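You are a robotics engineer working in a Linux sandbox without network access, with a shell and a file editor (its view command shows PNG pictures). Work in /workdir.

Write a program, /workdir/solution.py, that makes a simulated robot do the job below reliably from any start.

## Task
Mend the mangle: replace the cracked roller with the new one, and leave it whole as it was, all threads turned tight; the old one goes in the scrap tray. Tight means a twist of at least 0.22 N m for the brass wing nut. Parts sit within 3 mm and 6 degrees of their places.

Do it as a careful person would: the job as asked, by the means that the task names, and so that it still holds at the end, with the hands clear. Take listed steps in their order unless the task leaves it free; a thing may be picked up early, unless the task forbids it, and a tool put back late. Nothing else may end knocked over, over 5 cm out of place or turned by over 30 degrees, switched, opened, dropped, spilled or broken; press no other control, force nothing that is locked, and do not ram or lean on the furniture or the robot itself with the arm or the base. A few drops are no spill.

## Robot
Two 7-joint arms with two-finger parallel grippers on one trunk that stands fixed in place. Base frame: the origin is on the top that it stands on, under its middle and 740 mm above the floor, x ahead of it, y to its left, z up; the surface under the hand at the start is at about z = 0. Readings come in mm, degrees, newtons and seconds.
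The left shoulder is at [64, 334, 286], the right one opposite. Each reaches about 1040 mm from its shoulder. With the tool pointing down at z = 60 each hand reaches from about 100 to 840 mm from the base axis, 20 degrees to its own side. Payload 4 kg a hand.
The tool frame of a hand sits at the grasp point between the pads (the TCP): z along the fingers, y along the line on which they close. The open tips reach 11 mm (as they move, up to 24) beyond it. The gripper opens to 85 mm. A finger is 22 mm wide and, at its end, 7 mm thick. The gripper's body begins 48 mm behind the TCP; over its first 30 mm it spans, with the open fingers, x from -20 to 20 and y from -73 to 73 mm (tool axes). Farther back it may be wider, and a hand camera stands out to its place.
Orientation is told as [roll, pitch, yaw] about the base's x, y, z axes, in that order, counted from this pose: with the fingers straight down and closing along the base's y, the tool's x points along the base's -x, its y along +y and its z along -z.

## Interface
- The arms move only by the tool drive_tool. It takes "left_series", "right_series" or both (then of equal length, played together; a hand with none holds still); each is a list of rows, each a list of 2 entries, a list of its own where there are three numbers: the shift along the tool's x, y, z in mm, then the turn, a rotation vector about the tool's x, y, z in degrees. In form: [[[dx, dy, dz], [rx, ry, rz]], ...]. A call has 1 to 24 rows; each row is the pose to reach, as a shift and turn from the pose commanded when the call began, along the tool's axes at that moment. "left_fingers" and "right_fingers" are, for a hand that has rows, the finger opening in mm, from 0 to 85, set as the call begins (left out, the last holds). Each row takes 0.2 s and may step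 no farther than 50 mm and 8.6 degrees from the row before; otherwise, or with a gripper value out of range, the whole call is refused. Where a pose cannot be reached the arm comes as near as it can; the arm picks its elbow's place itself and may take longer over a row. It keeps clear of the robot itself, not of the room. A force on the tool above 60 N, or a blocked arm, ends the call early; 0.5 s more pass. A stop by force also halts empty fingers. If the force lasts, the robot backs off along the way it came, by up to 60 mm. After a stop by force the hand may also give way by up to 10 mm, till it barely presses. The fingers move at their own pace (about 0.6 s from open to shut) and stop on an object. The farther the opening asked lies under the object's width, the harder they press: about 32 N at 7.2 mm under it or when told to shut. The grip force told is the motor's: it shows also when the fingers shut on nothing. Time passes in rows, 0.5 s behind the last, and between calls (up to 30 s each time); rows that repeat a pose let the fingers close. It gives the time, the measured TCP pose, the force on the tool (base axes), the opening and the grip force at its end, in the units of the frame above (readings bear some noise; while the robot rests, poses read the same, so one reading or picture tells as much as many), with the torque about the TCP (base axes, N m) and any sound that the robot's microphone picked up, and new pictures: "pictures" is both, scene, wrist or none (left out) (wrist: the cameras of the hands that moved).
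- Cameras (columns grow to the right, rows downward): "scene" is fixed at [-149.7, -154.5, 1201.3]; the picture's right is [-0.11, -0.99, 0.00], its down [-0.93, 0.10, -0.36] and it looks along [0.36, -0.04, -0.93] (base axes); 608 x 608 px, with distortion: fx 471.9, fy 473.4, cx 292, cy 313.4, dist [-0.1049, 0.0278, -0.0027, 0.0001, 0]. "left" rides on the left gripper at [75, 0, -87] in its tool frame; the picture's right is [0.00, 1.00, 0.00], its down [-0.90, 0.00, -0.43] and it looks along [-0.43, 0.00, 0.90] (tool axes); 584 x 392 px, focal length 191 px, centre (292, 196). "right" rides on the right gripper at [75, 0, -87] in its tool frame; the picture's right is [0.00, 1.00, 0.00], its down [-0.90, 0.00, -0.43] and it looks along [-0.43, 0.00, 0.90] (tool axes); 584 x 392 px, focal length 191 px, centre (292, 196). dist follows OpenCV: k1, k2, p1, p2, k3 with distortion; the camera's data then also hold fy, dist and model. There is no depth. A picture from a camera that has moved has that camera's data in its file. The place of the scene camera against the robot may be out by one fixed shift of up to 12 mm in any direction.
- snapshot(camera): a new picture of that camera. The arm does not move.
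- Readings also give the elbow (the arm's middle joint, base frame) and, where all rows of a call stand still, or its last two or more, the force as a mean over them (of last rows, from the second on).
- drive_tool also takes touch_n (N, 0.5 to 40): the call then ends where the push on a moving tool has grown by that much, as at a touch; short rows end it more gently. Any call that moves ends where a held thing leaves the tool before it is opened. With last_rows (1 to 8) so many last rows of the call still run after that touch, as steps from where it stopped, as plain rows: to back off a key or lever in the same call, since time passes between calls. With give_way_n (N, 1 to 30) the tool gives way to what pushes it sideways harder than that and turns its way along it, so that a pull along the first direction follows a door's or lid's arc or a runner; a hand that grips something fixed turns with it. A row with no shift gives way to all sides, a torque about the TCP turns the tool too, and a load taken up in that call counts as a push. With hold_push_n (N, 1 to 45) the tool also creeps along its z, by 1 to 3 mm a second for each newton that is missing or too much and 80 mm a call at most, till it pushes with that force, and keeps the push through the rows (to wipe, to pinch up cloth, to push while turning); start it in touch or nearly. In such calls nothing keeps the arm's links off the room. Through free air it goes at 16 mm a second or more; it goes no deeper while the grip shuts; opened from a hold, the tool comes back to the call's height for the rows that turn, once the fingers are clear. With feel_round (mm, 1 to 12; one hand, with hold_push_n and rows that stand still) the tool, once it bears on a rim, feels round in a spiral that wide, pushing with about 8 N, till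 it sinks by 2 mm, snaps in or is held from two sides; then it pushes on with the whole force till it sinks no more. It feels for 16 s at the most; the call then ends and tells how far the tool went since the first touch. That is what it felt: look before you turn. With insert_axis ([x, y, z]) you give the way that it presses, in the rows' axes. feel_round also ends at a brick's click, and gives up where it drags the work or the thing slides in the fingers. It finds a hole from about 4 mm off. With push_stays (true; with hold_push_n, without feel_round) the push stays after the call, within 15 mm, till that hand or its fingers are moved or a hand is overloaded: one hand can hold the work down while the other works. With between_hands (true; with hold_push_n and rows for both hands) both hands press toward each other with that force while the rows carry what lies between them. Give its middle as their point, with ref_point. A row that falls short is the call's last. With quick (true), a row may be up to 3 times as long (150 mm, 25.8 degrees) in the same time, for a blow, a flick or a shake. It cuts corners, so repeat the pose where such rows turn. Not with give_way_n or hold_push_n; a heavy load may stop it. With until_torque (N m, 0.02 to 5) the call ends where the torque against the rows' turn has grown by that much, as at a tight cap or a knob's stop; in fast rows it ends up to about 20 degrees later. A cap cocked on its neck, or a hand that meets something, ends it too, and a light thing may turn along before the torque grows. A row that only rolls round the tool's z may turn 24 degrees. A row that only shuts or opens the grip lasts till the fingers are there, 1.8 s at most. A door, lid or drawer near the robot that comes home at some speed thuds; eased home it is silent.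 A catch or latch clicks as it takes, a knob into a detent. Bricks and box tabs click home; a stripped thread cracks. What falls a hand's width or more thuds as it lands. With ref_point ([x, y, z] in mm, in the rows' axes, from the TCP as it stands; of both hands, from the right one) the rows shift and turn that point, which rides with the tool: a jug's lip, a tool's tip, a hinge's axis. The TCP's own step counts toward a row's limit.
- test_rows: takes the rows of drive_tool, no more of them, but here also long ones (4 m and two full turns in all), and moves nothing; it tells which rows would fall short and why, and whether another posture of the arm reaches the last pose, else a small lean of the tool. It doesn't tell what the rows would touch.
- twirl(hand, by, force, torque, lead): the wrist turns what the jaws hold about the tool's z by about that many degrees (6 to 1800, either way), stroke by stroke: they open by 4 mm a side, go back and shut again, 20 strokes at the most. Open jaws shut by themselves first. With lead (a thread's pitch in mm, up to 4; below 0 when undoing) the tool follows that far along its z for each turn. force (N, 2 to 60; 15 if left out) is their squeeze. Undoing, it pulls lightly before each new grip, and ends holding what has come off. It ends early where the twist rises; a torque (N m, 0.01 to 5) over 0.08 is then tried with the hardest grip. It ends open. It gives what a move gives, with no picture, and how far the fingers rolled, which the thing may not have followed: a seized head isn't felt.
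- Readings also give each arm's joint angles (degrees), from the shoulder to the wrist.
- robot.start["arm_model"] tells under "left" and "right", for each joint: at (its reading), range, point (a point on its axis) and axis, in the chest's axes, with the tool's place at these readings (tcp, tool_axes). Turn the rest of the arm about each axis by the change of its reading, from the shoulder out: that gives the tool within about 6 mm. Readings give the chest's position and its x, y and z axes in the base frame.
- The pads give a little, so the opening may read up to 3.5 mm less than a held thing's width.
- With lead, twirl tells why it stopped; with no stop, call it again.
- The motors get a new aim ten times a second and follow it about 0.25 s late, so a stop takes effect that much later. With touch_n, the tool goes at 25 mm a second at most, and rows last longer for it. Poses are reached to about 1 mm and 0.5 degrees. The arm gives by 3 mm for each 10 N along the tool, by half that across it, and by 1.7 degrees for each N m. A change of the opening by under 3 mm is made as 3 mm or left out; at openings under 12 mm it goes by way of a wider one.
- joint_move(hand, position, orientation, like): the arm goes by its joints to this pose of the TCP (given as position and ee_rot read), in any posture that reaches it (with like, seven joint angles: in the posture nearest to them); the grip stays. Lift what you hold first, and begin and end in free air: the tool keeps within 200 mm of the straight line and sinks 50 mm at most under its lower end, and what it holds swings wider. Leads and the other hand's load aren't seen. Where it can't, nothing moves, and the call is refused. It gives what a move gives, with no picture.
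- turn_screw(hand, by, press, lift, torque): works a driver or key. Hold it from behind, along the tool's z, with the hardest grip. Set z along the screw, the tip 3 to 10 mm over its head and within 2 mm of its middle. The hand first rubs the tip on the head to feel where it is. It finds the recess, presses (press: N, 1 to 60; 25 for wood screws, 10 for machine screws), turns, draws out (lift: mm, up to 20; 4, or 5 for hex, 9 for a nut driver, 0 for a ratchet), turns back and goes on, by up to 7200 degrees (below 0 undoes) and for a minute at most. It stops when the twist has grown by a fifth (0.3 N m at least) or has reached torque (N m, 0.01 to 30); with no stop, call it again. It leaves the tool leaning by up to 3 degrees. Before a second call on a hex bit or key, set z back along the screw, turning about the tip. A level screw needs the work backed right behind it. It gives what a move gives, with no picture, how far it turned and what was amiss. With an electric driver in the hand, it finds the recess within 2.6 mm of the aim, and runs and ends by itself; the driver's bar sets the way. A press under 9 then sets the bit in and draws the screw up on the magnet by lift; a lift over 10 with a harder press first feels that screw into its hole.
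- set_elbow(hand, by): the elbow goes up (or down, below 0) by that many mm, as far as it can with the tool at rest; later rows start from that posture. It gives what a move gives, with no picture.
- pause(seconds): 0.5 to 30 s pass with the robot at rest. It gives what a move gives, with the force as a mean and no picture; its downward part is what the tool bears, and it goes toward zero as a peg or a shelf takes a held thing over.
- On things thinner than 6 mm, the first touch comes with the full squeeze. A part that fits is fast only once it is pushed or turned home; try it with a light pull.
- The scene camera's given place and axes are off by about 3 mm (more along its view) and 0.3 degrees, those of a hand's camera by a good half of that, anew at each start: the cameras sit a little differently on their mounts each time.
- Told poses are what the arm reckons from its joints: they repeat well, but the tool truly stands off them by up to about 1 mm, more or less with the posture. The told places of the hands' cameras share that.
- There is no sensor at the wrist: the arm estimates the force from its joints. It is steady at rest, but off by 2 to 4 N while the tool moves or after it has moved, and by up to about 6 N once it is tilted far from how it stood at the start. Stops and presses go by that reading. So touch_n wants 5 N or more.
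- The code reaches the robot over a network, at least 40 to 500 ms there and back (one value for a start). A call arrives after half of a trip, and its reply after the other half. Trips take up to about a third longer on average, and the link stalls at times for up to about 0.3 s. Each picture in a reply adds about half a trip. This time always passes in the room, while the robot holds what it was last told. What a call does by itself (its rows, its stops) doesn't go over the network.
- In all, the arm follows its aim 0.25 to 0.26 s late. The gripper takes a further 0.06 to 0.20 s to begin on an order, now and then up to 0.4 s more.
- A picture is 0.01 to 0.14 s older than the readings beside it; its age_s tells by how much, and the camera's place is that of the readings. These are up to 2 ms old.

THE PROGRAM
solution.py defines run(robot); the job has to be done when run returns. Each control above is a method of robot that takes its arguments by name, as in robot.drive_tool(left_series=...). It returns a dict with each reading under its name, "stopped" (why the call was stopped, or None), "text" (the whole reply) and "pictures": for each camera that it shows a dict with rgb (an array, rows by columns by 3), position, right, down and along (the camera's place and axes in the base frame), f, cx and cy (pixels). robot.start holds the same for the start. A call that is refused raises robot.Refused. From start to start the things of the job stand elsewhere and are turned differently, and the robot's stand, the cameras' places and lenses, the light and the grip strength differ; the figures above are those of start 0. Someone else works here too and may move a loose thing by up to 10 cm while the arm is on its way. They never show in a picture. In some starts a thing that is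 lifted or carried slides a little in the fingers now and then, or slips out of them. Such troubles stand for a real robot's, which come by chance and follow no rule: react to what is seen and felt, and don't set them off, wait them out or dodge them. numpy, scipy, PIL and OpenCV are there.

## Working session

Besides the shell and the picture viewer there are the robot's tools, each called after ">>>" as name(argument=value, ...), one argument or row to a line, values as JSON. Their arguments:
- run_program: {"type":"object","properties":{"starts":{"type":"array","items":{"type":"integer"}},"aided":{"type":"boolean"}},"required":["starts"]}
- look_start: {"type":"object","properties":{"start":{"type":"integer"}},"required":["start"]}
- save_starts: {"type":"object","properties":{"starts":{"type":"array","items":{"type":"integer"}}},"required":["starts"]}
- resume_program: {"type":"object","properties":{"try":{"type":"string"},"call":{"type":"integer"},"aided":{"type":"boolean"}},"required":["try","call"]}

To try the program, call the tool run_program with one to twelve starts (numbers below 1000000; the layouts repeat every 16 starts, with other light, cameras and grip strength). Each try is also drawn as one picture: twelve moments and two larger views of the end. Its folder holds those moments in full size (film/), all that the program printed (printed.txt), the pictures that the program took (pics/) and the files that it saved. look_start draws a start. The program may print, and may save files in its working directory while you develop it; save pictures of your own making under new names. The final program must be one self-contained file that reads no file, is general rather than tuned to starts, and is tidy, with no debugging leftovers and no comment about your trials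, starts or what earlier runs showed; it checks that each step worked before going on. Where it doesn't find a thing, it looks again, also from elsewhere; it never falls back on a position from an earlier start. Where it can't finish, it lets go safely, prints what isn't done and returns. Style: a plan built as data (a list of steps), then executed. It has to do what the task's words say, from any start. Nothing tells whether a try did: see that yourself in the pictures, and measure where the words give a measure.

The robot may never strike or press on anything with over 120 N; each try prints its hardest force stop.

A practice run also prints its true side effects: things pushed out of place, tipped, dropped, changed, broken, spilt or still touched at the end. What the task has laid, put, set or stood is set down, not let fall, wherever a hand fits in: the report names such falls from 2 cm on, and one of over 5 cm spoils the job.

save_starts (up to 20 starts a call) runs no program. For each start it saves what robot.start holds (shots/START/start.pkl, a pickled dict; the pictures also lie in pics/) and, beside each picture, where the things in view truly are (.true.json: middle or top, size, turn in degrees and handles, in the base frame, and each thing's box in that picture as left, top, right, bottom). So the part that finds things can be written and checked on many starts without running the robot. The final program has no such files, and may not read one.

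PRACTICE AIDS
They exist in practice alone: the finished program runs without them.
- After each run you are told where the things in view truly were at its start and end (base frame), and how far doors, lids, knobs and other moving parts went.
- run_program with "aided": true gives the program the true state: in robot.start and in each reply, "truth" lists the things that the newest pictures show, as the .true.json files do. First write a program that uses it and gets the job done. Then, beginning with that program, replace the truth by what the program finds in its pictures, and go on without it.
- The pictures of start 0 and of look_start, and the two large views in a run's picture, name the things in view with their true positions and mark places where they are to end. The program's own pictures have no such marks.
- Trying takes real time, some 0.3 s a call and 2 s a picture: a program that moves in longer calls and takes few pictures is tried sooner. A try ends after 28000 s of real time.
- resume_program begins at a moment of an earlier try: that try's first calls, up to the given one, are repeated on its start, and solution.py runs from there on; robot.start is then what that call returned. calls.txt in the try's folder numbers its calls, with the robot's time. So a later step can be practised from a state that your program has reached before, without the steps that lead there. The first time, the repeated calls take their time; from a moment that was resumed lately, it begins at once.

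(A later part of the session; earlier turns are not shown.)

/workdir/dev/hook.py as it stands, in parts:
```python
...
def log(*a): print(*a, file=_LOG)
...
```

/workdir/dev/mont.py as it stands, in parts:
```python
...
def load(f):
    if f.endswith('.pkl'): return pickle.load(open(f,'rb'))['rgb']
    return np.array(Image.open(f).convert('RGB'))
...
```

>>> run_program(
  starts=[0,1,2,3,5,6,7,8,9,11,14,15],
  aided=true,
)

```text
start 0: the program ran to its end; ended at 479 s after 217 calls; force stops 0; side effects: none; picture: runs/014_start0/film.png
truly, at the start (base frame, mm): new roller middle [237.0, -59.0, 23.0], turned -178.0 degrees; pressure bar middle [245.0, -250.0, 186.0], turned -90.0 degrees; bearing block middle [245.0, -119.0, 137.0], turned 90.0 degrees; bearing block middle [245.0, -380.0, 137.0], turned -90.0 degrees; brass wing nut middle [245.0, -109.0, 204.0], turned -90.0 degrees; brass wing nut middle [245.0, -391.0, 204.0], turned -90.0 degrees; cracked roller middle [245.0, -250.0, 126.0], turned -90.0 degrees; mangle scrap top [170.0, -610.0, 4.0], turned -90.0 degrees; mangle leaflet middle [476.0, 173.0, 133.0], turned -90.0 degrees; table mangle crank middle [245.0, -282.0, 74.0], turned to 0.0 degrees (shut 0.0, open 360.0)
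truly, at the end (base frame, mm): new roller middle [237.0, -59.0, 23.0], turned -178.0 degrees; pressure bar middle [230.0, -761.0, 8.0], turned -180.0 degrees; bearing block middle [245.0, -119.0, 137.0], turned 90.0 degrees; coil spring middle [245.0, -109.0, 163.0], turned -90.0 degrees; bearing block middle [245.0, -380.0, 137.0], turned -90.0 degrees; coil spring middle [245.0, -391.0, 163.0], turned -90.0 degrees; brass wing nut middle [411.0, -191.0, 11.0], turned -90.0 degrees; brass wing nut middle [410.0, -462.0, 11.0], turned -120.0 degrees; cracked roller middle [245.0, -250.0, 126.0], turned -90.0 degrees; mangle scrap top [170.0, -610.0, 4.0], turned -90.0 degrees
truly, parts that move: table mangle crank turns from 0 (shut) to 360 (open) degrees: 0 at the start, 0 to 0 on the way, 0 at the end
Trying again with the spring, plain end: the arm fell short of its aim
Trying again with the spring, plain end: the arm fell short of its aim
Trying again with the spring, plain end: the arm fell short of its aim
Trying again with the spring, plain end: the arm fell short of its aim
Trying again with the spring, plain end: the arm fell short of its aim
Trying again with the spring, plain end: the arm fell short of its aim
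Trying again with the spring, plain end: the arm fell short of its aim
Trying again with the spring, plain end: the arm fell short of its aim
Stopped: the spring, plain end could not be brought to its place. Not done: take off the spring, plain end; take off the spring, crank end; take off the block, plain end; take off the block, crank end; find the scrap tray; lay the cracked roller in the scrap tray; fit the new roller; refit the block, crank end; refit the block, plain end; refit the spring, crank end; refit the spring, plain end; refit the pressure bar; refit the wing nut, crank end; refit the wing nut, plain end; see that the cracked roller is still in the scrap tray; take the hands clear

start 1: the program ran to its end; ended at 1325 s after 645 calls; force stops 0; side effects: none; picture: runs/014_start1/film.png
truly, at the start (base frame, mm): new roller middle [78.0, 104.0, 28.0], turned 7.0 degrees; pressure bar middle [195.0, -200.0, 186.0], turned -90.0 degrees; bearing block middle [195.0, -69.0, 137.0], turned 90.0 degrees; coil spring middle [195.0, -59.0, 163.0], turned -90.0 degrees; bearing block middle [195.0, -330.0, 137.0], turned -90.0 degrees; coil spring middle [195.0, -341.0, 163.0], turned -90.0 degrees; brass wing nut middle [195.0, -59.0, 204.0], turned -90.0 degrees; brass wing nut middle [195.0, -341.0, 204.0], turned -90.0 degrees; cracked roller middle [195.0, -200.0, 126.0], turned -90.0 degrees; mangle scrap top [120.0, -560.0, 4.0], turned -90.0 degrees; mangle leaflet middle [382.0, 183.0, 133.0], turned -93.0 degrees
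truly, at the end (base frame, mm): new roller middle [195.0, -202.0, 126.0], turned -90.0 degrees; pressure bar middle [196.0, -200.0, 186.0], turned -90.0 degrees; bearing block middle [196.0, -70.0, 137.0], turned 90.0 degrees; coil spring middle [195.0, -58.0, 163.0], turned -87.0 degrees; bearing block middle [195.0, -331.0, 137.0], turned -90.0 degrees; coil spring middle [197.0, -341.0, 163.0], turned 85.0 degrees; brass wing nut middle [195.0, -59.0, 204.0], turned -17.0 degrees; brass wing nut middle [195.0, -341.0, 204.0], turned -95.0 degrees; cracked roller middle [125.0, -562.0, 26.0], turned 180.0 degrees; mangle scrap top [120.0, -560.0, 4.0], turned -90.0 degrees; mangle leaflet middle [382.0, 183.0, 133.0], turned -93.0 degrees; scrap tray middle [120.0, -560.0, 14.0], turned -90.0 degrees
truly, parts that move: table mangle crank turns from 0 (shut) to 360 (open) degrees: 0 at the start, 0 to 0 on the way, 0 at the end
Trying again with the spring, plain end: the fingers shut to 0 mm, not 21 mm
The mangle is mended.

start 2: the program ran to its end; ended at 126 s after 67 calls; force stops 0; side effects: none; picture: runs/014_start2/film.png
truly, at the start (base frame, mm): new roller middle [81.0, 142.0, 23.0], turned -153.0 degrees; pressure bar middle [245.0, 150.0, 186.0], turned -90.0 degrees; bearing block middle [245.0, 281.0, 137.0], turned 90.0 degrees; bearing block middle [245.0, 20.0, 137.0], turned -90.0 degrees; brass wing nut middle [245.0, 291.0, 204.0], turned -90.0 degrees; brass wing nut middle [245.0, 9.0, 204.0], turned -90.0 degrees; cracked roller middle [245.0, 150.0, 126.0], turned -90.0 degrees; mangle scrap top [170.0, -210.0, 4.0], turned -90.0 degrees; table mangle crank middle [245.0, 118.0, 74.0], turned to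 0.0 degrees (shut 0.0, open 360.0)
truly, at the end (base frame, mm): new roller middle [81.0, 142.0, 23.0], turned -153.0 degrees; pressure bar middle [245.0, 150.0, 186.0], turned -90.0 degrees; bearing block middle [245.0, 281.0, 137.0], turned 90.0 degrees; bearing block middle [245.0, 20.0, 137.0], turned -90.0 degrees; coil spring middle [245.0, 9.0, 163.0], turned -90.0 degrees; brass wing nut middle [245.0, 291.0, 204.0], turned -90.0 degrees; brass wing nut middle [245.0, 9.0, 204.0], turned -90.0 degrees; cracked roller middle [245.0, 150.0, 126.0], turned -90.0 degrees; mangle scrap top [170.0, -210.0, 4.0], turned -90.0 degrees
truly, parts that move: table mangle crank turns from 0 (shut) to 360 (open) degrees: 0 at the start, 0 to 0 on the way, 0 at the end
Trying again with the wing nut, plain end: no grip reaches it
Trying again with the wing nut, plain end: no grip reaches it
Trying again with the wing nut, plain end: no grip reaches it
Trying again with the wing nut, plain end: no grip reaches it
Trying again with the wing nut, plain end: no grip reaches it
Trying again with the wing nut, plain end: no grip reaches it
Trying again with the wing nut, plain end: no grip reaches it
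Trying again with the wing nut, plain end: no grip reaches it
Stopped: the wing nut, plain end could not be brought to its place. Not done: take off the wing nut, plain end; take off the wing nut, crank end; take off the pressure bar; take off the spring, plain end; take off the spring, crank end; take off the block, plain end; take off the block, crank end; find the scrap tray; lay the cracked roller in the scrap tray; fit the new roller; refit the block, crank end; refit the block, plain end; refit the spring, crank end; refit the spring, plain end; refit the pressure bar; refit the wing nut, crank end; refit the wing nut, plain end; see that the cracked roller is still in the scrap tray; take the hands clear

start 3: the program ran to its end; ended at 1345 s after 629 calls; force stops 0; side effects: none; picture: runs/014_start3/film.png
truly, at the start (base frame, mm): new roller middle [184.0, -48.0, 28.0], turned -1.0 degrees; pressure bar middle [245.0, -300.0, 186.0], turned -90.0 degrees; bearing block middle [245.0, -169.0, 137.0], turned 90.0 degrees; coil spring middle [245.0, -159.0, 163.0], turned -90.0 degrees; bearing block middle [245.0, -431.0, 137.0], turned -90.0 degrees; coil spring middle [245.0, -441.0, 163.0], turned -90.0 degrees; brass wing nut middle [245.0, -159.0, 204.0], turned -90.0 degrees; brass wing nut middle [245.0, -441.0, 204.0], turned -90.0 degrees; cracked roller middle [245.0, -300.0, 126.0], turned -90.0 degrees; mangle scrap top [170.0, -660.0, 4.0], turned -90.0 degrees; mangle leaflet middle [449.0, 70.0, 133.0], turned -84.0 degrees; table mangle crank middle [245.0, -333.0, 74.0], turned to 0.0 degrees (shut 0.0, open 360.0); roller rest middle [185.0, -9.0, 6.0], turned -91.0 degrees
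truly, at the end (base frame, mm): new roller middle [245.0, -299.0, 126.0], turned 90.0 degrees; pressure bar middle [246.0, -300.0, 186.0], turned -90.0 degrees; bearing block middle [244.0, -169.0, 137.0], turned 90.0 degrees; coil spring middle [245.0, -158.0, 163.0], turned -85.0 degrees; bearing block middle [245.0, -431.0, 137.0], turned -90.0 degrees; coil spring middle [244.0, -442.0, 163.0], turned 31.0 degrees; brass wing nut middle [245.0, -159.0, 204.0], turned -42.0 degrees; brass wing nut middle [245.0, -441.0, 204.0], turned 15.0 degrees; cracked roller middle [173.0, -658.0, 26.0], turned 180.0 degrees; mangle scrap top [170.0, -660.0, 4.0], turned -90.0 degrees; table mangle crank middle [245.0, -333.0, 74.0], turned to 0.0 degrees (shut 0.0, open 360.0)
truly, parts that move: table mangle crank turns from 0 (shut) to 360 (open) degrees: 0 at the start, 0 to 0 on the way, 0 at the end
Trying again with the new roller: it cannot be set down from this grip
solution.py:1253: RuntimeWarning: invalid value encountered in scalar subtract
  return [(cost - least, pose) for cost, pose in poses]
The mangle is mended.

start 5: the program ran to its end; ended at 1062 s after 498 calls; force stops 0; side effects: none; picture: runs/014_start5/film.png
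truly, at the start (base frame, mm): new roller middle [206.0, -15.0, 28.0], turned -30.0 degrees; pressure bar middle [195.0, -300.0, 186.0], turned -90.0 degrees; bearing block middle [195.0, -169.0, 137.0], turned 90.0 degrees; coil spring middle [195.0, -159.0, 163.0], turned -90.0 degrees; bearing block middle [195.0, -431.0, 137.0], turned -90.0 degrees; coil spring middle [195.0, -441.0, 163.0], turned -90.0 degrees; brass wing nut middle [195.0, -159.0, 204.0], turned -90.0 degrees; brass wing nut middle [195.0, -441.0, 204.0], turned -90.0 degrees; cracked roller middle [195.0, -300.0, 126.0], turned -90.0 degrees; mangle scrap top [120.0, -660.0, 4.0], turned -90.0 degrees; mangle leaflet middle [439.0, 69.0, 133.0], turned -89.0 degrees; table mangle crank middle [195.0, -333.0, 74.0], turned to 0.0 degrees (shut 0.0, open 360.0); roller rest middle [226.0, 19.0, 6.0], turned -120.0 degrees
truly, at the end (base frame, mm): new roller middle [195.0, -302.0, 126.0], turned -90.0 degrees; pressure bar middle [200.0, -821.0, 8.0], turned 180.0 degrees; bearing block middle [195.0, -170.0, 137.0], turned 90.0 degrees; coil spring middle [195.0, -158.0, 163.0], turned -112.0 degrees; bearing block middle [195.0, -431.0, 137.0], turned -90.0 degrees; coil spring middle [195.0, -442.0, 163.0], turned -62.0 degrees; brass wing nut middle [380.0, -280.0, 11.0], turned -90.0 degrees; brass wing nut middle [381.0, -429.0, 11.0], turned 90.0 degrees; cracked roller middle [121.0, -659.0, 26.0], turned -180.0 degrees; mangle scrap top [120.0, -660.0, 4.0], turned -90.0 degrees; table mangle crank middle [195.0, -333.0, 74.0], turned to 0.0 degrees (shut 0.0, open 360.0)
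truly, parts that move: table mangle crank turns from 0 (shut) to 360 (open) degrees: 0 at the start, 0 to 0 on the way, 0 at the end
Trying again with the pressure bar: the arm fell short of its aim
Trying again with the pressure bar: the arm fell short of its aim
Trying again with the pressure bar: the arm fell short of its aim
Trying again with the pressure bar: the arm fell short of its aim
Trying again with the pressure bar: the arm fell short of its aim
Trying again with the pressure bar: the arm fell short of its aim
Trying again with the pressure bar: the arm fell short of its aim
Trying again with the pressure bar: the arm fell short of its aim
Stopped: the pressure bar could not be brought to its place. Not done: refit the pressure bar; refit the wing nut, crank end; refit the wing nut, plain end; see that the cracked roller is still in the scrap tray; take the hands clear

start 6: the program ran to its end; ended at 426 s after 220 calls; force stops 0; side effects: none; picture: runs/014_start6/film.png
truly, at the start (base frame, mm): new roller middle [226.0, -55.0, 23.0], turned 178.0 degrees; pressure bar middle [245.0, -250.0, 186.0], turned -90.0 degrees; bearing block middle [245.0, -119.0, 137.0], turned 90.0 degrees; coil spring middle [245.0, -109.0, 163.0], turned -90.0 degrees; bearing block middle [245.0, -381.0, 137.0], turned -90.0 degrees; coil spring middle [245.0, -391.0, 163.0], turned -90.0 degrees; brass wing nut middle [245.0, -109.0, 204.0], turned -90.0 degrees; brass wing nut middle [245.0, -391.0, 204.0], turned -90.0 degrees; cracked roller middle [245.0, -250.0, 126.0], turned -90.0 degrees; mangle scrap top [170.0, -610.0, 4.0], turned -90.0 degrees; mangle leaflet middle [438.0, 220.0, 133.0], turned -90.0 degrees; table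 mangle crank middle [245.0, -283.0, 74.0], turned to 0.0 degrees (shut 0.0, open 360.0)
truly, at the end (base frame, mm): new roller middle [226.0, -55.0, 23.0], turned 178.0 degrees; pressure bar middle [231.0, -761.0, 8.0], turned 180.0 degrees; bearing block middle [245.0, -119.0, 137.0], turned 90.0 degrees; coil spring middle [245.0, -109.0, 163.0], turned -90.0 degrees; bearing block middle [245.0, -381.0, 137.0], turned -90.0 degrees; coil spring middle [245.0, -391.0, 163.0], turned -90.0 degrees; brass wing nut middle [410.0, -130.0, 11.0], turned -90.0 degrees; brass wing nut middle [412.0, -400.0, 11.0], turned -120.0 degrees; cracked roller middle [245.0, -250.0, 126.0], turned -90.0 degrees; mangle scrap top [170.0, -610.0, 4.0], turned -90.0 degrees; mangle leaflet middle [438.0, 220.0, 133.0], turned -90.0 degrees
truly, parts that move: table mangle crank turns from 0 (shut) to 360 (open) degrees: 0 at the start, 0 to 0 on the way, 0 at the end
Trying again with the spring, plain end: the arm fell short of its aim
Trying again with the spring, plain end: the arm fell short of its aim
Trying again with the spring, plain end: the arm fell short of its aim
Trying again with the spring, plain end: the arm fell short of its aim
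Trying again with the spring, plain end: the arm fell short of its aim
Trying again with the spring, plain end: the arm fell short of its aim
Trying again with the spring, plain end: the arm fell short of its aim
Trying again with the spring, plain end: the arm fell short of its aim
Stopped: the spring, plain end could not be brought to its place. Not done: take off the spring, plain end; take off the spring, crank end; take off the block, plain end; take off the block, crank end; find the scrap tray; lay the cracked roller in the scrap tray; fit the new roller; refit the block, crank end; refit the block, plain end; refit the spring, crank end; refit the spring, plain end; refit the pressure bar; refit the wing nut, crank end; refit the wing nut, plain end; see that the cracked roller is still in the scrap tray; take the hands clear

start 7: the program ran to its end; ended at 1293 s after 648 calls; force stops 0; side effects: none; picture: runs/014_start7/film.png
truly, at the start (base frame, mm): new roller middle [93.0, 110.0, 28.0], turned 4.0 degrees; pressure bar middle [195.0, -200.0, 186.0], turned -90.0 degrees; bearing block middle [195.0, -69.0, 137.0], turned 90.0 degrees; coil spring middle [195.0, -59.0, 163.0], turned -90.0 degrees; bearing block middle [195.0, -331.0, 137.0], turned -90.0 degrees; coil spring middle [195.0, -341.0, 163.0], turned -90.0 degrees; brass wing nut middle [195.0, -59.0, 204.0], turned -90.0 degrees; brass wing nut middle [195.0, -341.0, 204.0], turned -90.0 degrees; cracked roller middle [195.0, -200.0, 126.0], turned -90.0 degrees; mangle scrap top [120.0, -560.0, 4.0], turned -90.0 degrees; table mangle crank middle [195.0, -233.0, 74.0], turned to 0.0 degrees (shut 0.0, open 360.0); mangle leaflet middle [361.0, 242.0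, 133.0], turned -87.0 degrees
truly, at the end (base frame, mm): new roller middle [195.0, -198.0, 126.0], turned 90.0 degrees; pressure bar middle [195.0, -199.0, 186.0], turned -90.0 degrees; bearing block middle [196.0, -69.0, 137.0], turned 90.0 degrees; coil spring middle [194.0, -58.0, 163.0], turned -121.0 degrees; bearing block middle [195.0, -331.0, 137.0], turned -90.0 degrees; coil spring middle [194.0, -341.0, 163.0], turned -90.0 degrees; brass wing nut middle [195.0, -59.0, 204.0], turned -58.0 degrees; brass wing nut middle [195.0, -341.0, 204.0], turned -90.0 degrees; cracked roller middle [123.0, -562.0, 26.0], turned 180.0 degrees; mangle scrap top [120.0, -560.0, 4.0], turned -90.0 degrees; mangle leaflet middle [361.0, 242.0, 133.0], turned -87.0 degrees; scrap tray middle [120.0, -560.0, 14.0], turned -90.0 degrees
truly, parts that move: table mangle crank turns from 0 (shut) to 360 (open) degrees: 0 at the start, 0 to 0 on the way, 0 at the end
The mangle is mended.

start 8: the program ran to its end; ended at 1199 s after 570 calls; force stops 0; side effects: none; picture: runs/014_start8/film.png
truly, at the start (base frame, mm): new roller middle [209.0, -36.0, 23.0], turned -173.0 degrees; pressure bar middle [195.0, -250.0, 186.0], turned -90.0 degrees; bearing block middle [195.0, -119.0, 137.0], turned 90.0 degrees; coil spring middle [195.0, -109.0, 163.0], turned -90.0 degrees; bearing block middle [195.0, -380.0, 137.0], turned -90.0 degrees; brass wing nut middle [195.0, -109.0, 204.0], turned -90.0 degrees; brass wing nut middle [195.0, -391.0, 204.0], turned -90.0 degrees; cracked roller middle [195.0, -250.0, 126.0], turned -90.0 degrees; mangle scrap top [120.0, -610.0, 4.0], turned -90.0 degrees; mangle leaflet middle [415.0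, 220.0, 133.0], turned -89.0 degrees; table mangle crank middle [195.0, -282.0, 74.0], turned to 0.0 degrees (shut 0.0, open 360.0)
truly, at the end (base frame, mm): new roller middle [195.0, -248.0, 126.0], turned -90.0 degrees; pressure bar middle [195.0, -249.0, 186.0], turned -90.0 degrees; bearing block middle [195.0, -119.0, 137.0], turned 90.0 degrees; coil spring middle [195.0, -109.0, 163.0], turned -16.0 degrees; bearing block middle [196.0, -381.0, 137.0], turned -90.0 degrees; brass wing nut middle [380.0, -130.0, 11.0], turned -90.0 degrees; brass wing nut middle [330.0, -487.0, 8.0], turned -108.0 degrees; cracked roller middle [123.0, -609.0, 26.0], turned 180.0 degrees; mangle scrap top [120.0, -610.0, 4.0], turned -90.0 degrees; mangle leaflet middle [415.0, 220.0, 133.0], turned -89.0 degrees; table mangle crank middle [195.0, -282.0, 74.0], turned to 0.0 degrees (shut 0.0, open 360.0)
truly, parts that move: table mangle crank turns from 0 (shut) to 360 (open) degrees: 0 at the start, 0 to 0 on the way, 0 at the end
Trying again with the wing nut, crank end: stopped in row 5 (right hand): the held thing left the tool; the commanded pose is now the measured one
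Trying again with the block, crank end: stopped in row 7 (right hand): the held thing left the tool; the commanded pose is now the measured one
Trying again with the spring, plain end: the fingers shut to 0 mm, not 21 mm
Trying again with the wing nut, crank end: stopped in row 9 (right hand): the held thing left the tool; the commanded pose is now the measured one
Trying again with the wing nut, crank end: no grip reaches it
Trying again with the wing nut, crank end: no grip reaches it
Trying again with the wing nut, crank end: no grip reaches it
Trying again with the wing nut, crank end: no grip reaches it
Trying again with the wing nut, crank end: no grip reaches it
Trying again with the wing nut, crank end: no grip reaches it
Trying again with the wing nut, crank end: no grip reaches it
Stopped: the wing nut, crank end could not be brought to its place. Not done: refit the wing nut, crank end; refit the wing nut, plain end; see that the cracked roller is still in the scrap tray; take the hands clear

start 9: the program ran to its end; ended at 999 s after 440 calls; force stops 0; side effects: none; picture: runs/014_start9/film.png
truly, at the start (base frame, mm): new roller middle [203.0, -2.0, 23.0], turned -180.0 degrees; pressure bar middle [195.0, -200.0, 186.0], turned -90.0 degrees; bearing block middle [195.0, -69.0, 137.0], turned 90.0 degrees; bearing block middle [195.0, -330.0, 137.0], turned -90.0 degrees; brass wing nut middle [195.0, -59.0, 204.0], turned -90.0 degrees; brass wing nut middle [195.0, -341.0, 204.0], turned -90.0 degrees; cracked roller middle [195.0, -200.0, 126.0], turned -90.0 degrees; mangle scrap top [120.0, -560.0, 4.0], turned -90.0 degrees; mangle leaflet middle [449.0, 200.0, 133.0], turned -90.0 degrees; table mangle crank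 middle [195.0, -232.0, 74.0], turned to 0.0 degrees (shut 0.0, open 360.0)
truly, at the end (base frame, mm): new roller middle [194.0, -202.0, 126.0], turned 90.0 degrees; pressure bar middle [200.0, -731.0, 8.0], turned -180.0 degrees; bearing block middle [251.0, 349.0, 11.0], turned 172.0 degrees; coil spring middle [380.0, -220.0, 15.0], turned -91.0 degrees; bearing block middle [195.0, -330.0, 137.0], turned -90.0 degrees; coil spring middle [380.0, -340.0, 15.0], turned 0.0 degrees; brass wing nut middle [380.0, -131.0, 11.0], turned -30.0 degrees; brass wing nut middle [351.0, -430.0, 11.0], turned 90.0 degrees; cracked roller middle [124.0, -562.0, 26.0], turned 180.0 degrees; mangle scrap top [120.0, -560.0, 4.0], turned -90.0 degrees; mangle leaflet middle [449.0, 200.0, 133.0], turned -90.0 degrees; scrap tray middle [120.0, -560.0, 14.0], turned -90.0 degrees
truly, parts that move: table mangle crank turns from 0 (shut) to 360 (open) degrees: 0 at the start, 0 to 0 on the way, 0 at the end
Trying again with the wing nut, crank end: it cannot be set down from this grip
Trying again with the block, plain end: the fingers shut to 0 mm, not 32 mm
Trying again with the block, plain end: it has slipped out of the fingers
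Trying again with the block, plain end: the arm fell short of its aim
Trying again with the block, plain end: the arm fell short of its aim
Trying again with the block, plain end: the arm fell short of its aim
Trying again with the block, plain end: the arm fell short of its aim
Trying again with the block, plain end: the arm fell short of its aim
Trying again with the block, plain end: the arm fell short of its aim
Stopped: the block, plain end could not be brought to its place. Not done: refit the block, plain end; refit the spring, crank end; refit the spring, plain end; refit the pressure bar; refit the wing nut, crank end; refit the wing nut, plain end; see that the cracked roller is still in the scrap tray; take the hands clear

start 11: the program ran to its end; ended at 1349 s after 672 calls; force stops 0; side effects: none; picture: runs/014_start11/film.png
truly, at the start (base frame, mm): new roller middle [333.0, 287.0, 23.0], turned -93.0 degrees; pressure bar middle [245.0, 150.0, 186.0], turned -90.0 degrees; bearing block middle [245.0, 281.0, 137.0], turned 90.0 degrees; coil spring middle [245.0, 291.0, 163.0], turned -90.0 degrees; bearing block middle [245.0, 19.0, 137.0], turned -90.0 degrees; coil spring middle [245.0, 9.0, 163.0], turned -90.0 degrees; brass wing nut middle [245.0, 291.0, 204.0], turned -90.0 degrees; brass wing nut middle [245.0, 9.0, 204.0], turned -90.0 degrees; cracked roller middle [245.0, 150.0, 126.0], turned -90.0 degrees; mangle scrap top [170.0, -210.0, 4.0], turned -90.0 degrees; table mangle crank middle [245.0, 117.0, 74.0], turned to 0.0 degrees (shut 0.0, open 360.0)
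truly, at the end (base frame, mm): new roller middle [246.0, 149.0, 126.0], turned -90.0 degrees; pressure bar middle [246.0, 149.0, 186.0], turned -90.0 degrees; bearing block middle [246.0, 280.0, 137.0], turned 90.0 degrees; coil spring middle [245.0, 292.0, 163.0], turned -88.0 degrees; bearing block middle [245.0, 20.0, 137.0], turned -90.0 degrees; coil spring middle [245.0, 8.0, 163.0], turned 28.0 degrees; brass wing nut middle [245.0, 291.0, 204.0], turned 30.0 degrees; brass wing nut middle [245.0, 9.0, 204.0], turned -17.0 degrees; cracked roller middle [173.0, -212.0, 26.0], turned 0.0 degrees; mangle scrap top [170.0, -210.0, 4.0], turned -90.0 degrees
truly, parts that move: table mangle crank turns from 0 (shut) to 360 (open) degrees: 0 at the start, 0 to 0 on the way, 0 at the end
Trying again with the block, crank end: stopped in row 19 (right hand): the held thing left the tool; the commanded pose is now the measured one
Trying again with the wing nut, plain end: the fingers shut to 0 mm, not 15 mm
The mangle is mended.

start 14: the program ran to its end; ended at 1705 s after 740 calls; force stops 0; side effects: none; picture: runs/014_start14/film.png
truly, at the start (base frame, mm): new roller middle [113.0, -147.0, 23.0], turned 87.0 degrees; pressure bar middle [245.0, -250.0, 186.0], turned -90.0 degrees; bearing block middle [245.0, -119.0, 137.0], turned 90.0 degrees; coil spring middle [245.0, -109.0, 163.0], turned -90.0 degrees; bearing block middle [245.0, -380.0, 137.0], turned -90.0 degrees; brass wing nut middle [245.0, -109.0, 204.0], turned -90.0 degrees; brass wing nut middle [245.0, -391.0, 204.0], turned -90.0 degrees; cracked roller middle [245.0, -250.0, 126.0], turned -90.0 degrees; mangle scrap top [170.0, -610.0, 4.0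], turned -90.0 degrees; mangle leaflet middle [458.0, 113.0, 133.0], turned -95.0 degrees; table mangle crank middle [245.0, -282.0, 74.0], turned to 0.0 degrees (shut 0.0, open 360.0)
truly, at the end (base frame, mm): new roller middle [246.0, -252.0, 126.0], turned 90.0 degrees; pressure bar middle [245.0, -251.0, 186.0], turned -90.0 degrees; bearing block middle [244.0, -120.0, 137.0], turned 90.0 degrees; coil spring middle [245.0, -108.0, 163.0], turned -92.0 degrees; bearing block middle [245.0, -381.0, 137.0], turned -90.0 degrees; brass wing nut middle [245.0, -109.0, 204.0], turned -33.0 degrees; brass wing nut middle [245.0, -391.0, 204.0], turned 33.0 degrees; cracked roller middle [171.0, -612.0, 26.0], turned -180.0 degrees; mangle scrap top [170.0, -610.0, 4.0], turned -90.0 degrees
truly, parts that move: table mangle crank turns from 0 (shut) to 360 (open) degrees: 0 at the start, 0 to 0 on the way, 0 at the end
Trying again with the new roller: there is no clear way
solution.py:1253: RuntimeWarning: invalid value encountered in scalar subtract
  return [(cost - least, pose) for cost, pose in poses]
Trying again with the new roller: there is no clear way
Trying again with the new roller: there is no clear way
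Trying again with the new roller: there is no clear way
Trying again with the new roller: there is no clear way
Trying again with the new roller: there is no clear way
The mangle is mended.

start 15: the program ran to its end; ended at 436 s after 214 calls; force stops 0; side effects: none; picture: runs/014_start15/film.png
truly, at the start (base frame, mm): new roller middle [255.0, 98.0, 28.0], turned -23.0 degrees; pressure bar middle [245.0, -200.0, 186.0], turned -90.0 degrees; bearing block middle [245.0, -69.0, 137.0], turned 90.0 degrees; bearing block middle [245.0, -330.0, 137.0], turned -90.0 degrees; brass wing nut middle [245.0, -59.0, 204.0], turned -90.0 degrees; brass wing nut middle [245.0, -341.0, 204.0], turned -90.0 degrees; cracked roller middle [245.0, -200.0, 126.0], turned -90.0 degrees; mangle scrap top [170.0, -560.0, 4.0], turned -90.0 degrees; mangle leaflet middle [499.0, 200.0, 133.0], turned -90.0 degrees; table mangle crank middle [245.0, -232.0, 74.0], turned to 0.0 degrees (shut 0.0, open 360.0)
truly, at the end (base frame, mm): new roller middle [255.0, 98.0, 28.0], turned -23.0 degrees; pressure bar middle [231.0, -730.0, 8.0], turned 180.0 degrees; bearing block middle [245.0, -69.0, 137.0], turned 90.0 degrees; coil spring middle [245.0, -59.0, 163.0], turned -90.0 degrees; bearing block middle [245.0, -330.0, 137.0], turned -90.0 degrees; coil spring middle [245.0, -341.0, 163.0], turned -90.0 degrees; brass wing nut middle [440.0, -130.0, 11.0], turned -30.0 degrees; brass wing nut middle [380.0, -462.0, 11.0], turned 90.0 degrees; cracked roller middle [245.0, -200.0, 126.0], turned -90.0 degrees; mangle scrap top [170.0, -560.0, 4.0], turned -90.0 degrees; scrap tray middle [170.0, -560.0, 14.0], turned -90.0 degrees
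truly, parts that move: table mangle crank turns from 0 (shut) to 360 (open) degrees: 0 at the start, 0 to 0 on the way, 0 at the end
Trying again with the spring, plain end: the arm fell short of its aim
Trying again with the spring, plain end: the arm fell short of its aim
Trying again with the spring, plain end: the arm fell short of its aim
Trying again with the spring, plain end: the arm fell short of its aim
Trying again with the spring, plain end: the arm fell short of its aim
Trying again with the spring, plain end: the arm fell short of its aim
Trying again with the spring, plain end: the arm fell short of its aim
Trying again with the spring, plain end: the arm fell short of its aim
Stopped: the spring, plain end could not be brought to its place. Not done: take off the spring, plain end; take off the spring, crank end; take off the block, plain end; take off the block, crank end; find the scrap tray; lay the cracked roller in the scrap tray; fit the new roller; refit the block, crank end; refit the block, plain end; refit the spring, crank end; refit the spring, plain end; refit the pressure bar; refit the wing nut, crank end; refit the wing nut, plain end; see that the cracked roller is still in the scrap tray; take the hands clear
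```

```bash
cd /workdir; for s in 0 6 15 5 9; do echo == $s; n=$(grep -n "fell short" runs/014_start$s/log.txt | head -1 | cut -d: -f1); sed -n "$((n-3)),$((n-1))p;$((n+1)),$((n+1))p" runs/014_start$s/log.txt | sed -e 's/drive //; s/ F\[.*g[0-9.]* q/ q/' | cut -c1-330; done
```

```text
== 0
  #207 r travel<inspect<locate n24 t463.1 p[243.7,-64.3,248.9] r[-0.2,-0.1,146.5] q[169,-14,105,113,15,64,-104] ez696 
  #208 r travel<inspect<locate n2 t464.4 p[200.6,-45.8,247.8] r[-0.2,-0.1,150.0] q[175,-14,102,114,15,63,-109] ez696 
  #209 r travel<inspect<locate n4 t465.6 p[202.2,-44.0,231.9] r[-0.5,-0.3,149.9] q[176,-21,97,116,23,62,-119] ez682 
  #210 r travel<inspect<locate n1 t467.0 p[203.9,-43.0,228.6] r[-1.0,-0.5,150.0] q[175,-27,91,117,30,65,-127] ez665 
== 6
  #209 r travel<inspect<locate n24 t410.1 p[254.5,-128.0,227.6] r[0.3,0.0,142.1] q[145,-10,92,122,12,58,-96] ez702 
  #210 r travel<inspect<locate n4 t412.5 p[199.1,-46.7,227.4] r[0.0,-0.3,149.9] q[176,-26,92,117,29,65,-126] ez667 
  #211 r travel<inspect<locate n3 t413.3 p[199.3,-46.8,227.5] r[0.0,-0.3,149.9] q[176,-26,92,117,29,65,-126] ez667 
  #212 r travel<inspect<locate n1 t414.3 p[200.2,-46.0,226.4] r[-0.5,-0.2,149.9] q[176,-24,93,117,27,63,-125] ez672 
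== 15
STEP 6 take off the spring, plain end #204 t414.8 cpu29
  #205 r travel<inspect<locate n7 t417.9 p[161.2,-689.2,246.9] r[0.1,0.4,89.9] q[51,-52,76,106,51,91,-72] ez547 
  #206 r travel<inspect<locate n24 t423.2 p[269.4,-31.9,248.6] r[-0.2,0.0,144.5] q[176,-33,93,107,35,74,-128] ez640 
  #207 r travel<inspect<locate n12 t424.2 p[270.0,-30.6,249.3] r[-0.2,-0.2,144.5] q[176,-35,92,107,36,75,-129] ez635 
== 5
ID spring, plain end True q0.6 max0.61 n12 [ 195.3 -158.7  163. ] yaw 90.0 tilt 0.0 TRUE err [ 0.3 -0.7  0. ] yaw -112.0 tilt 0
STEP 17 refit the pressure bar #489 t1044.6 cpu62
  #490 r travel<inspect<locate n22 t1052.3 p[377.6,-597.6,142.5] r[0.3,0.0,137.9] q[-175,-59,-89,105,-60,83,57] ez494 
  #491 r travel<inspect<locate n9 t1053.2 p[378.6,-598.4,142.7] r[0.2,0.0,137.9] q[-175,-59,-89,105,-60,83,57] ez494 
== 9
  #418 l travel<park<travel n9 t913.9 p[259.3,330.0,450.2] r[0.1,0.2,179.8] q[43,-19,26,93,8,103,-16] ez685 
  #419 r travel<take<bring n24 t919.5 p[401.9,-293.3,389.3] r[-2.6,25.2,-173.4] q[17,-14,11,109,0,60,1] ez693 
  #420 r travel<take<bring n23 t924.9 p[275.0,326.8,337.2] r[-4.6,52.5,-103.3] q[51,26,-22,93,-15,12,26] ez665 
  #421 r travel<park<travel n24 t930.9 p[369.1,-316.7,431.8] r[-1.8,26.6,-179.1] q[21,-21,11,105,6,69,-8] ez680 
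```

```bash
cd /workdir; python - <<'E'
import pickle,numpy as np
st=pickle.load(open('shots/0/start.pkl','rb'))
for s in ('left','right'): print(np.round(st['arm_model'][s]['range']).astype(int).tolist())
print([np.round(pickle.load(open(f'shots/{i}/start.pkl','rb'))['right_joint angles'][:3]).astype(int).tolist() for i in range(16)])
E
for s in 15 5; do echo == $s; grep -E "drive r (travel|swing|rise<with)|^STEP" runs/014_start$s/log.txt | sed -E 's/^STEP ([0-9]+).*/\nS\1/; s/.* q\[(-?[0-9]+),(-?[0-9]+),(-?[0-9]+),.*/\1,\2,\3/' | awk -F, '/^S/{printf "\n%s ",$0;next} NF==3{ if ((($1-a)^2+($2-b)^2+($3-c)^2)>700){printf "%s ",$0; a=$1;b=$2;c=$3}}' ; echo; done
```

```text
[[-175, 175], [-126, 126], [-175, 175], [2, 145], [-175, 175], [-117, 117], [-175, 175]]
[[-175, 175], [-126, 126], [-175, 175], [2, 145], [-175, 175], [-117, 117], [-175, 175]]
[[68, -17, 31], [-69, -14, -38], [53, 27, 2], [-2, 7, 35], [30, 15, 67], [-40, -4, -14], [39, 6, 64], [-38, -3, -14], [-69, -15, -37], [-114, -8, -82], [-70, -16, -33], [40, 31, 0], [12, 8, 47], [-40, -4, -14], [-72, -16, -39], [35, 11, 67]]
== 15

S0 
S1 72,-24,39 90,-17,70 88,-24,37 103,2,55 78,-28,38 25,-34,39 
S2 
S3 
S4 35,-10,13 84,-36,49 120,-29,126 140,-34,145 
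S5 134,-26,48 119,-46,38 161,-55,59 74,-66,78 
S6 51,-52,76 176,-33,93 28,-36,39 
== 5

S0 
S1 16,4,-36 -10,-15,-6 -34,-17,22 
S2 
S3 17,-9,-28 4,10,-5 
S4 -58,-20,11 114,-40,113 
S5 -3,-24,36 57,-19,19 -31,38,58 
S6 99,52,120 122,-8,48 158,-47,53 101,38,26 
S7 33,-23,54 -15,-17,18 -18,28,26 
S8 -13,-21,33 42,-7,-7 66,35,-20 
S9 18,-13,33 22,-14,76 -17,-16,16 -19,24,24 
S10 -50,14,18 
S11 -57,-15,8 -8,0,-18 -66,22,16 -30,18,44 
S12 61,11,-20 -12,-21,33 
S13 -6,32,28 -10,-13,32 -22,-9,-10 
S14 31,34,-41 46,53,-72 -47,24,-119 
S15 -95,47,-73 -61,33,-32 -90,-20,-33 
S16 -62,-30,-86 -58,-36,-129 -76,-35,-149 -90,10,-143 -82,-2,-115 
S17 -175,-59,-89 -143,-23,-37 
```

```bash
cd /workdir; cat > dev/ev.sh <<'E'
#!/bin/bash
# ev.sh RUN FIRSTSTEP [LASTSTEP]: the event lines of some steps
awk "/^STEP $2 /{f=1} /^STEP $((${3:-$2}+1)) /{f=0} f" /workdir/runs/$1/log.txt | grep -v "^  #" | sed -E 's/ +/ /g; s/\[ /[/g; s/ \]/]/g; s/True //; s/TRUE //; s/, (p|c)[a-z]+ end/ \1/; s/Setback //; s/; the commanded.*//' | cut -c1-140
E
chmod +x dev/ev.sh; dev/ev.sh 014_start2 3 | head -3; dev/ev.sh 014_start8 18 | head -7;  dev/ev.sh 014_start9 14 | head -14; dev/ev.sh 014_start9 4 | head -12; dev/ev.sh 014_start3 12
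```

```text
STEP 3 take off the wing nut p #32 t56.6 cpu11
ID wing nut p q0.41 max0.48 n22 [228.2 292. 156.] yaw 87.9 tilt 90.0 err [-6.4 0.6 -48.] yaw -90.0 tilt 0
ID wing nut p q0.53 max0.53 n22 [227.4 291.6 157.4] yaw 87.5 tilt 84.9 err [-7.1 0.5 -45.7] yaw -90.0 tilt 0
STEP 18 refit the wing nut c #531 t1129.2 cpu95
ID wing nut c q0.57 max0.59 n22 [351.1 -489.7 0.3] yaw 90.0 tilt 0.0 err [0.1 1.3 -0.2] yaw -90.0 tilt 0
TAKE wing nut c right w15 [351.1 -489.7 26.7] polar [331.9 -28.8 26.7 -83.8 0. -0.] #535
!! take: stopped in row 9 (right hand): the held thing left the tool
ID wing nut c q0.27 max0.5 n22 [339.5 -487.9 6.3] yaw 72.9 tilt 90.3 err [-0.5 2.2 -1.8] yaw -108.0 tilt 90
ID wing nut c q0.49 max0.52 n17 [339.3 -488. 6.3] yaw 72.1 tilt 89.0 err [-0.7 2.3 -1.5] yaw -108.0 tilt 90
ID wing nut c q0.5 max0.52 n17 [339.2 -487.9 5.5] yaw 72.3 tilt 87.7 err [-0.7 2.4 -2.1] yaw -108.0 tilt 90
STEP 14 refit the block p #383 t822.8 cpu77
ID block p q0.65 max0.65 n1 [439.7 -268.3 0.] yaw 90.0 tilt 0.0 err [-0.3 0. 0.] yaw 90.0 tilt 0
TAKE block p right w32 [439.7 -277.3 34.6] polar [383.2 7.9 34.6 82.1 0. -0.] #387
!! take: the fingers shut to 0 mm, not 32 mm
ID block p q0.0 max0.65 n7 [499. -282.7 0.] yaw 91.6 tilt 0.0 err [-0.7 -0.4 0.] yaw 92.0 tilt 0
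TAKE block p right w49 [491.5 -293.6 24.4] polar [278.8 6.6 24.4 -5. -2.6 -29.9] #396
PUT block p Aside #402
HOLD q0.61 slid0.63 d[0.2 -0.5 0.6] r[0. -0. 0.6] err [-0.4 -0.2 0.9] yaw 179.0 tilt 0
!! put: it has slipped out of the fingers
ID block p q0.0 max0.55 n7 [240.4 350.4 22.] yaw 171.7 tilt 180.0 err [-0.1 -0.1 0.] yaw 172.0 tilt 180
TAKE block p right w49 [248.9 335. 22.7] polar [457.7 70.3 22.7 11.4 9.9 -49.] #417
!! take: the arm fell short of its aim
!! locate: the arm fell short of its aim
ID block p q0.61 max0.61 n1 [238.9 351.2 22.] yaw 171.7 tilt 180.0 err [-1.5 0.6 0.] yaw 172.0 tilt 180
STEP 4 take off the wing nut c #113 t210.8 cpu17
ID wing nut c q0.45 max0.47 n22 [195.4 -340.1 193.1] yaw -90.3 tilt 0.0 err [0.4 0.9 -0.4] yaw -90.0 tilt 0
TAKE wing nut c right w15 [195.4 -340.1 219.5] polar [135.6 -4.3 219.5 71.5 0. -0.] #119
OFF [194.9 -341.1 201.5] strokes 13
PUT wing nut c Aside #176
HOLD q0.58 slid0.59 d[-0.8 -0.2 -2.3] r[0. -0. 0.1] err [-0. 1. 1.1] yaw 90.0 tilt 0
!! put: it cannot be set down from this grip
PUT wing nut c Aside #180
!! put: it cannot be set down from this grip
PUT wing nut c Aside #180
!! put: it cannot be set down from this grip
PUT wing nut c Aside #180
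STEP 12 fit the new roller #334 t701.7 cpu55
ID new roller q0.53 max0.53 n4 [183.6 -48.5 27.5] yaw -0.6 tilt 0.0 err [-0.4 -0.5 -0.5] yaw -1.0 tilt 2
TAKE new roller right w45 [208.6 -48.8 39.] polar [318. 62.1 39. -62.8 0. -0.] #341
PUT new roller Seat #346
HOLD q0.49 slid0.51 d[-0.2 -0.2 -1.8] r[0. -0. 0.3] err [-0.4 -0.9 0.6] yaw 89.0 tilt 2
!! put: it cannot be set down from this grip
PUT new roller Aside #350
!! put: it cannot be set down from this grip
PUT new roller Aside #350
!! put: it cannot be set down from this grip
PUT new roller Aside #350
!! put: it cannot be set down from this grip
ID new roller q0.47 max0.48 n4 [243.9 -298.4 125.] yaw 89.7 tilt 0.0 err [-1.1 0.6 -1.] yaw 90.0 tilt 9
```

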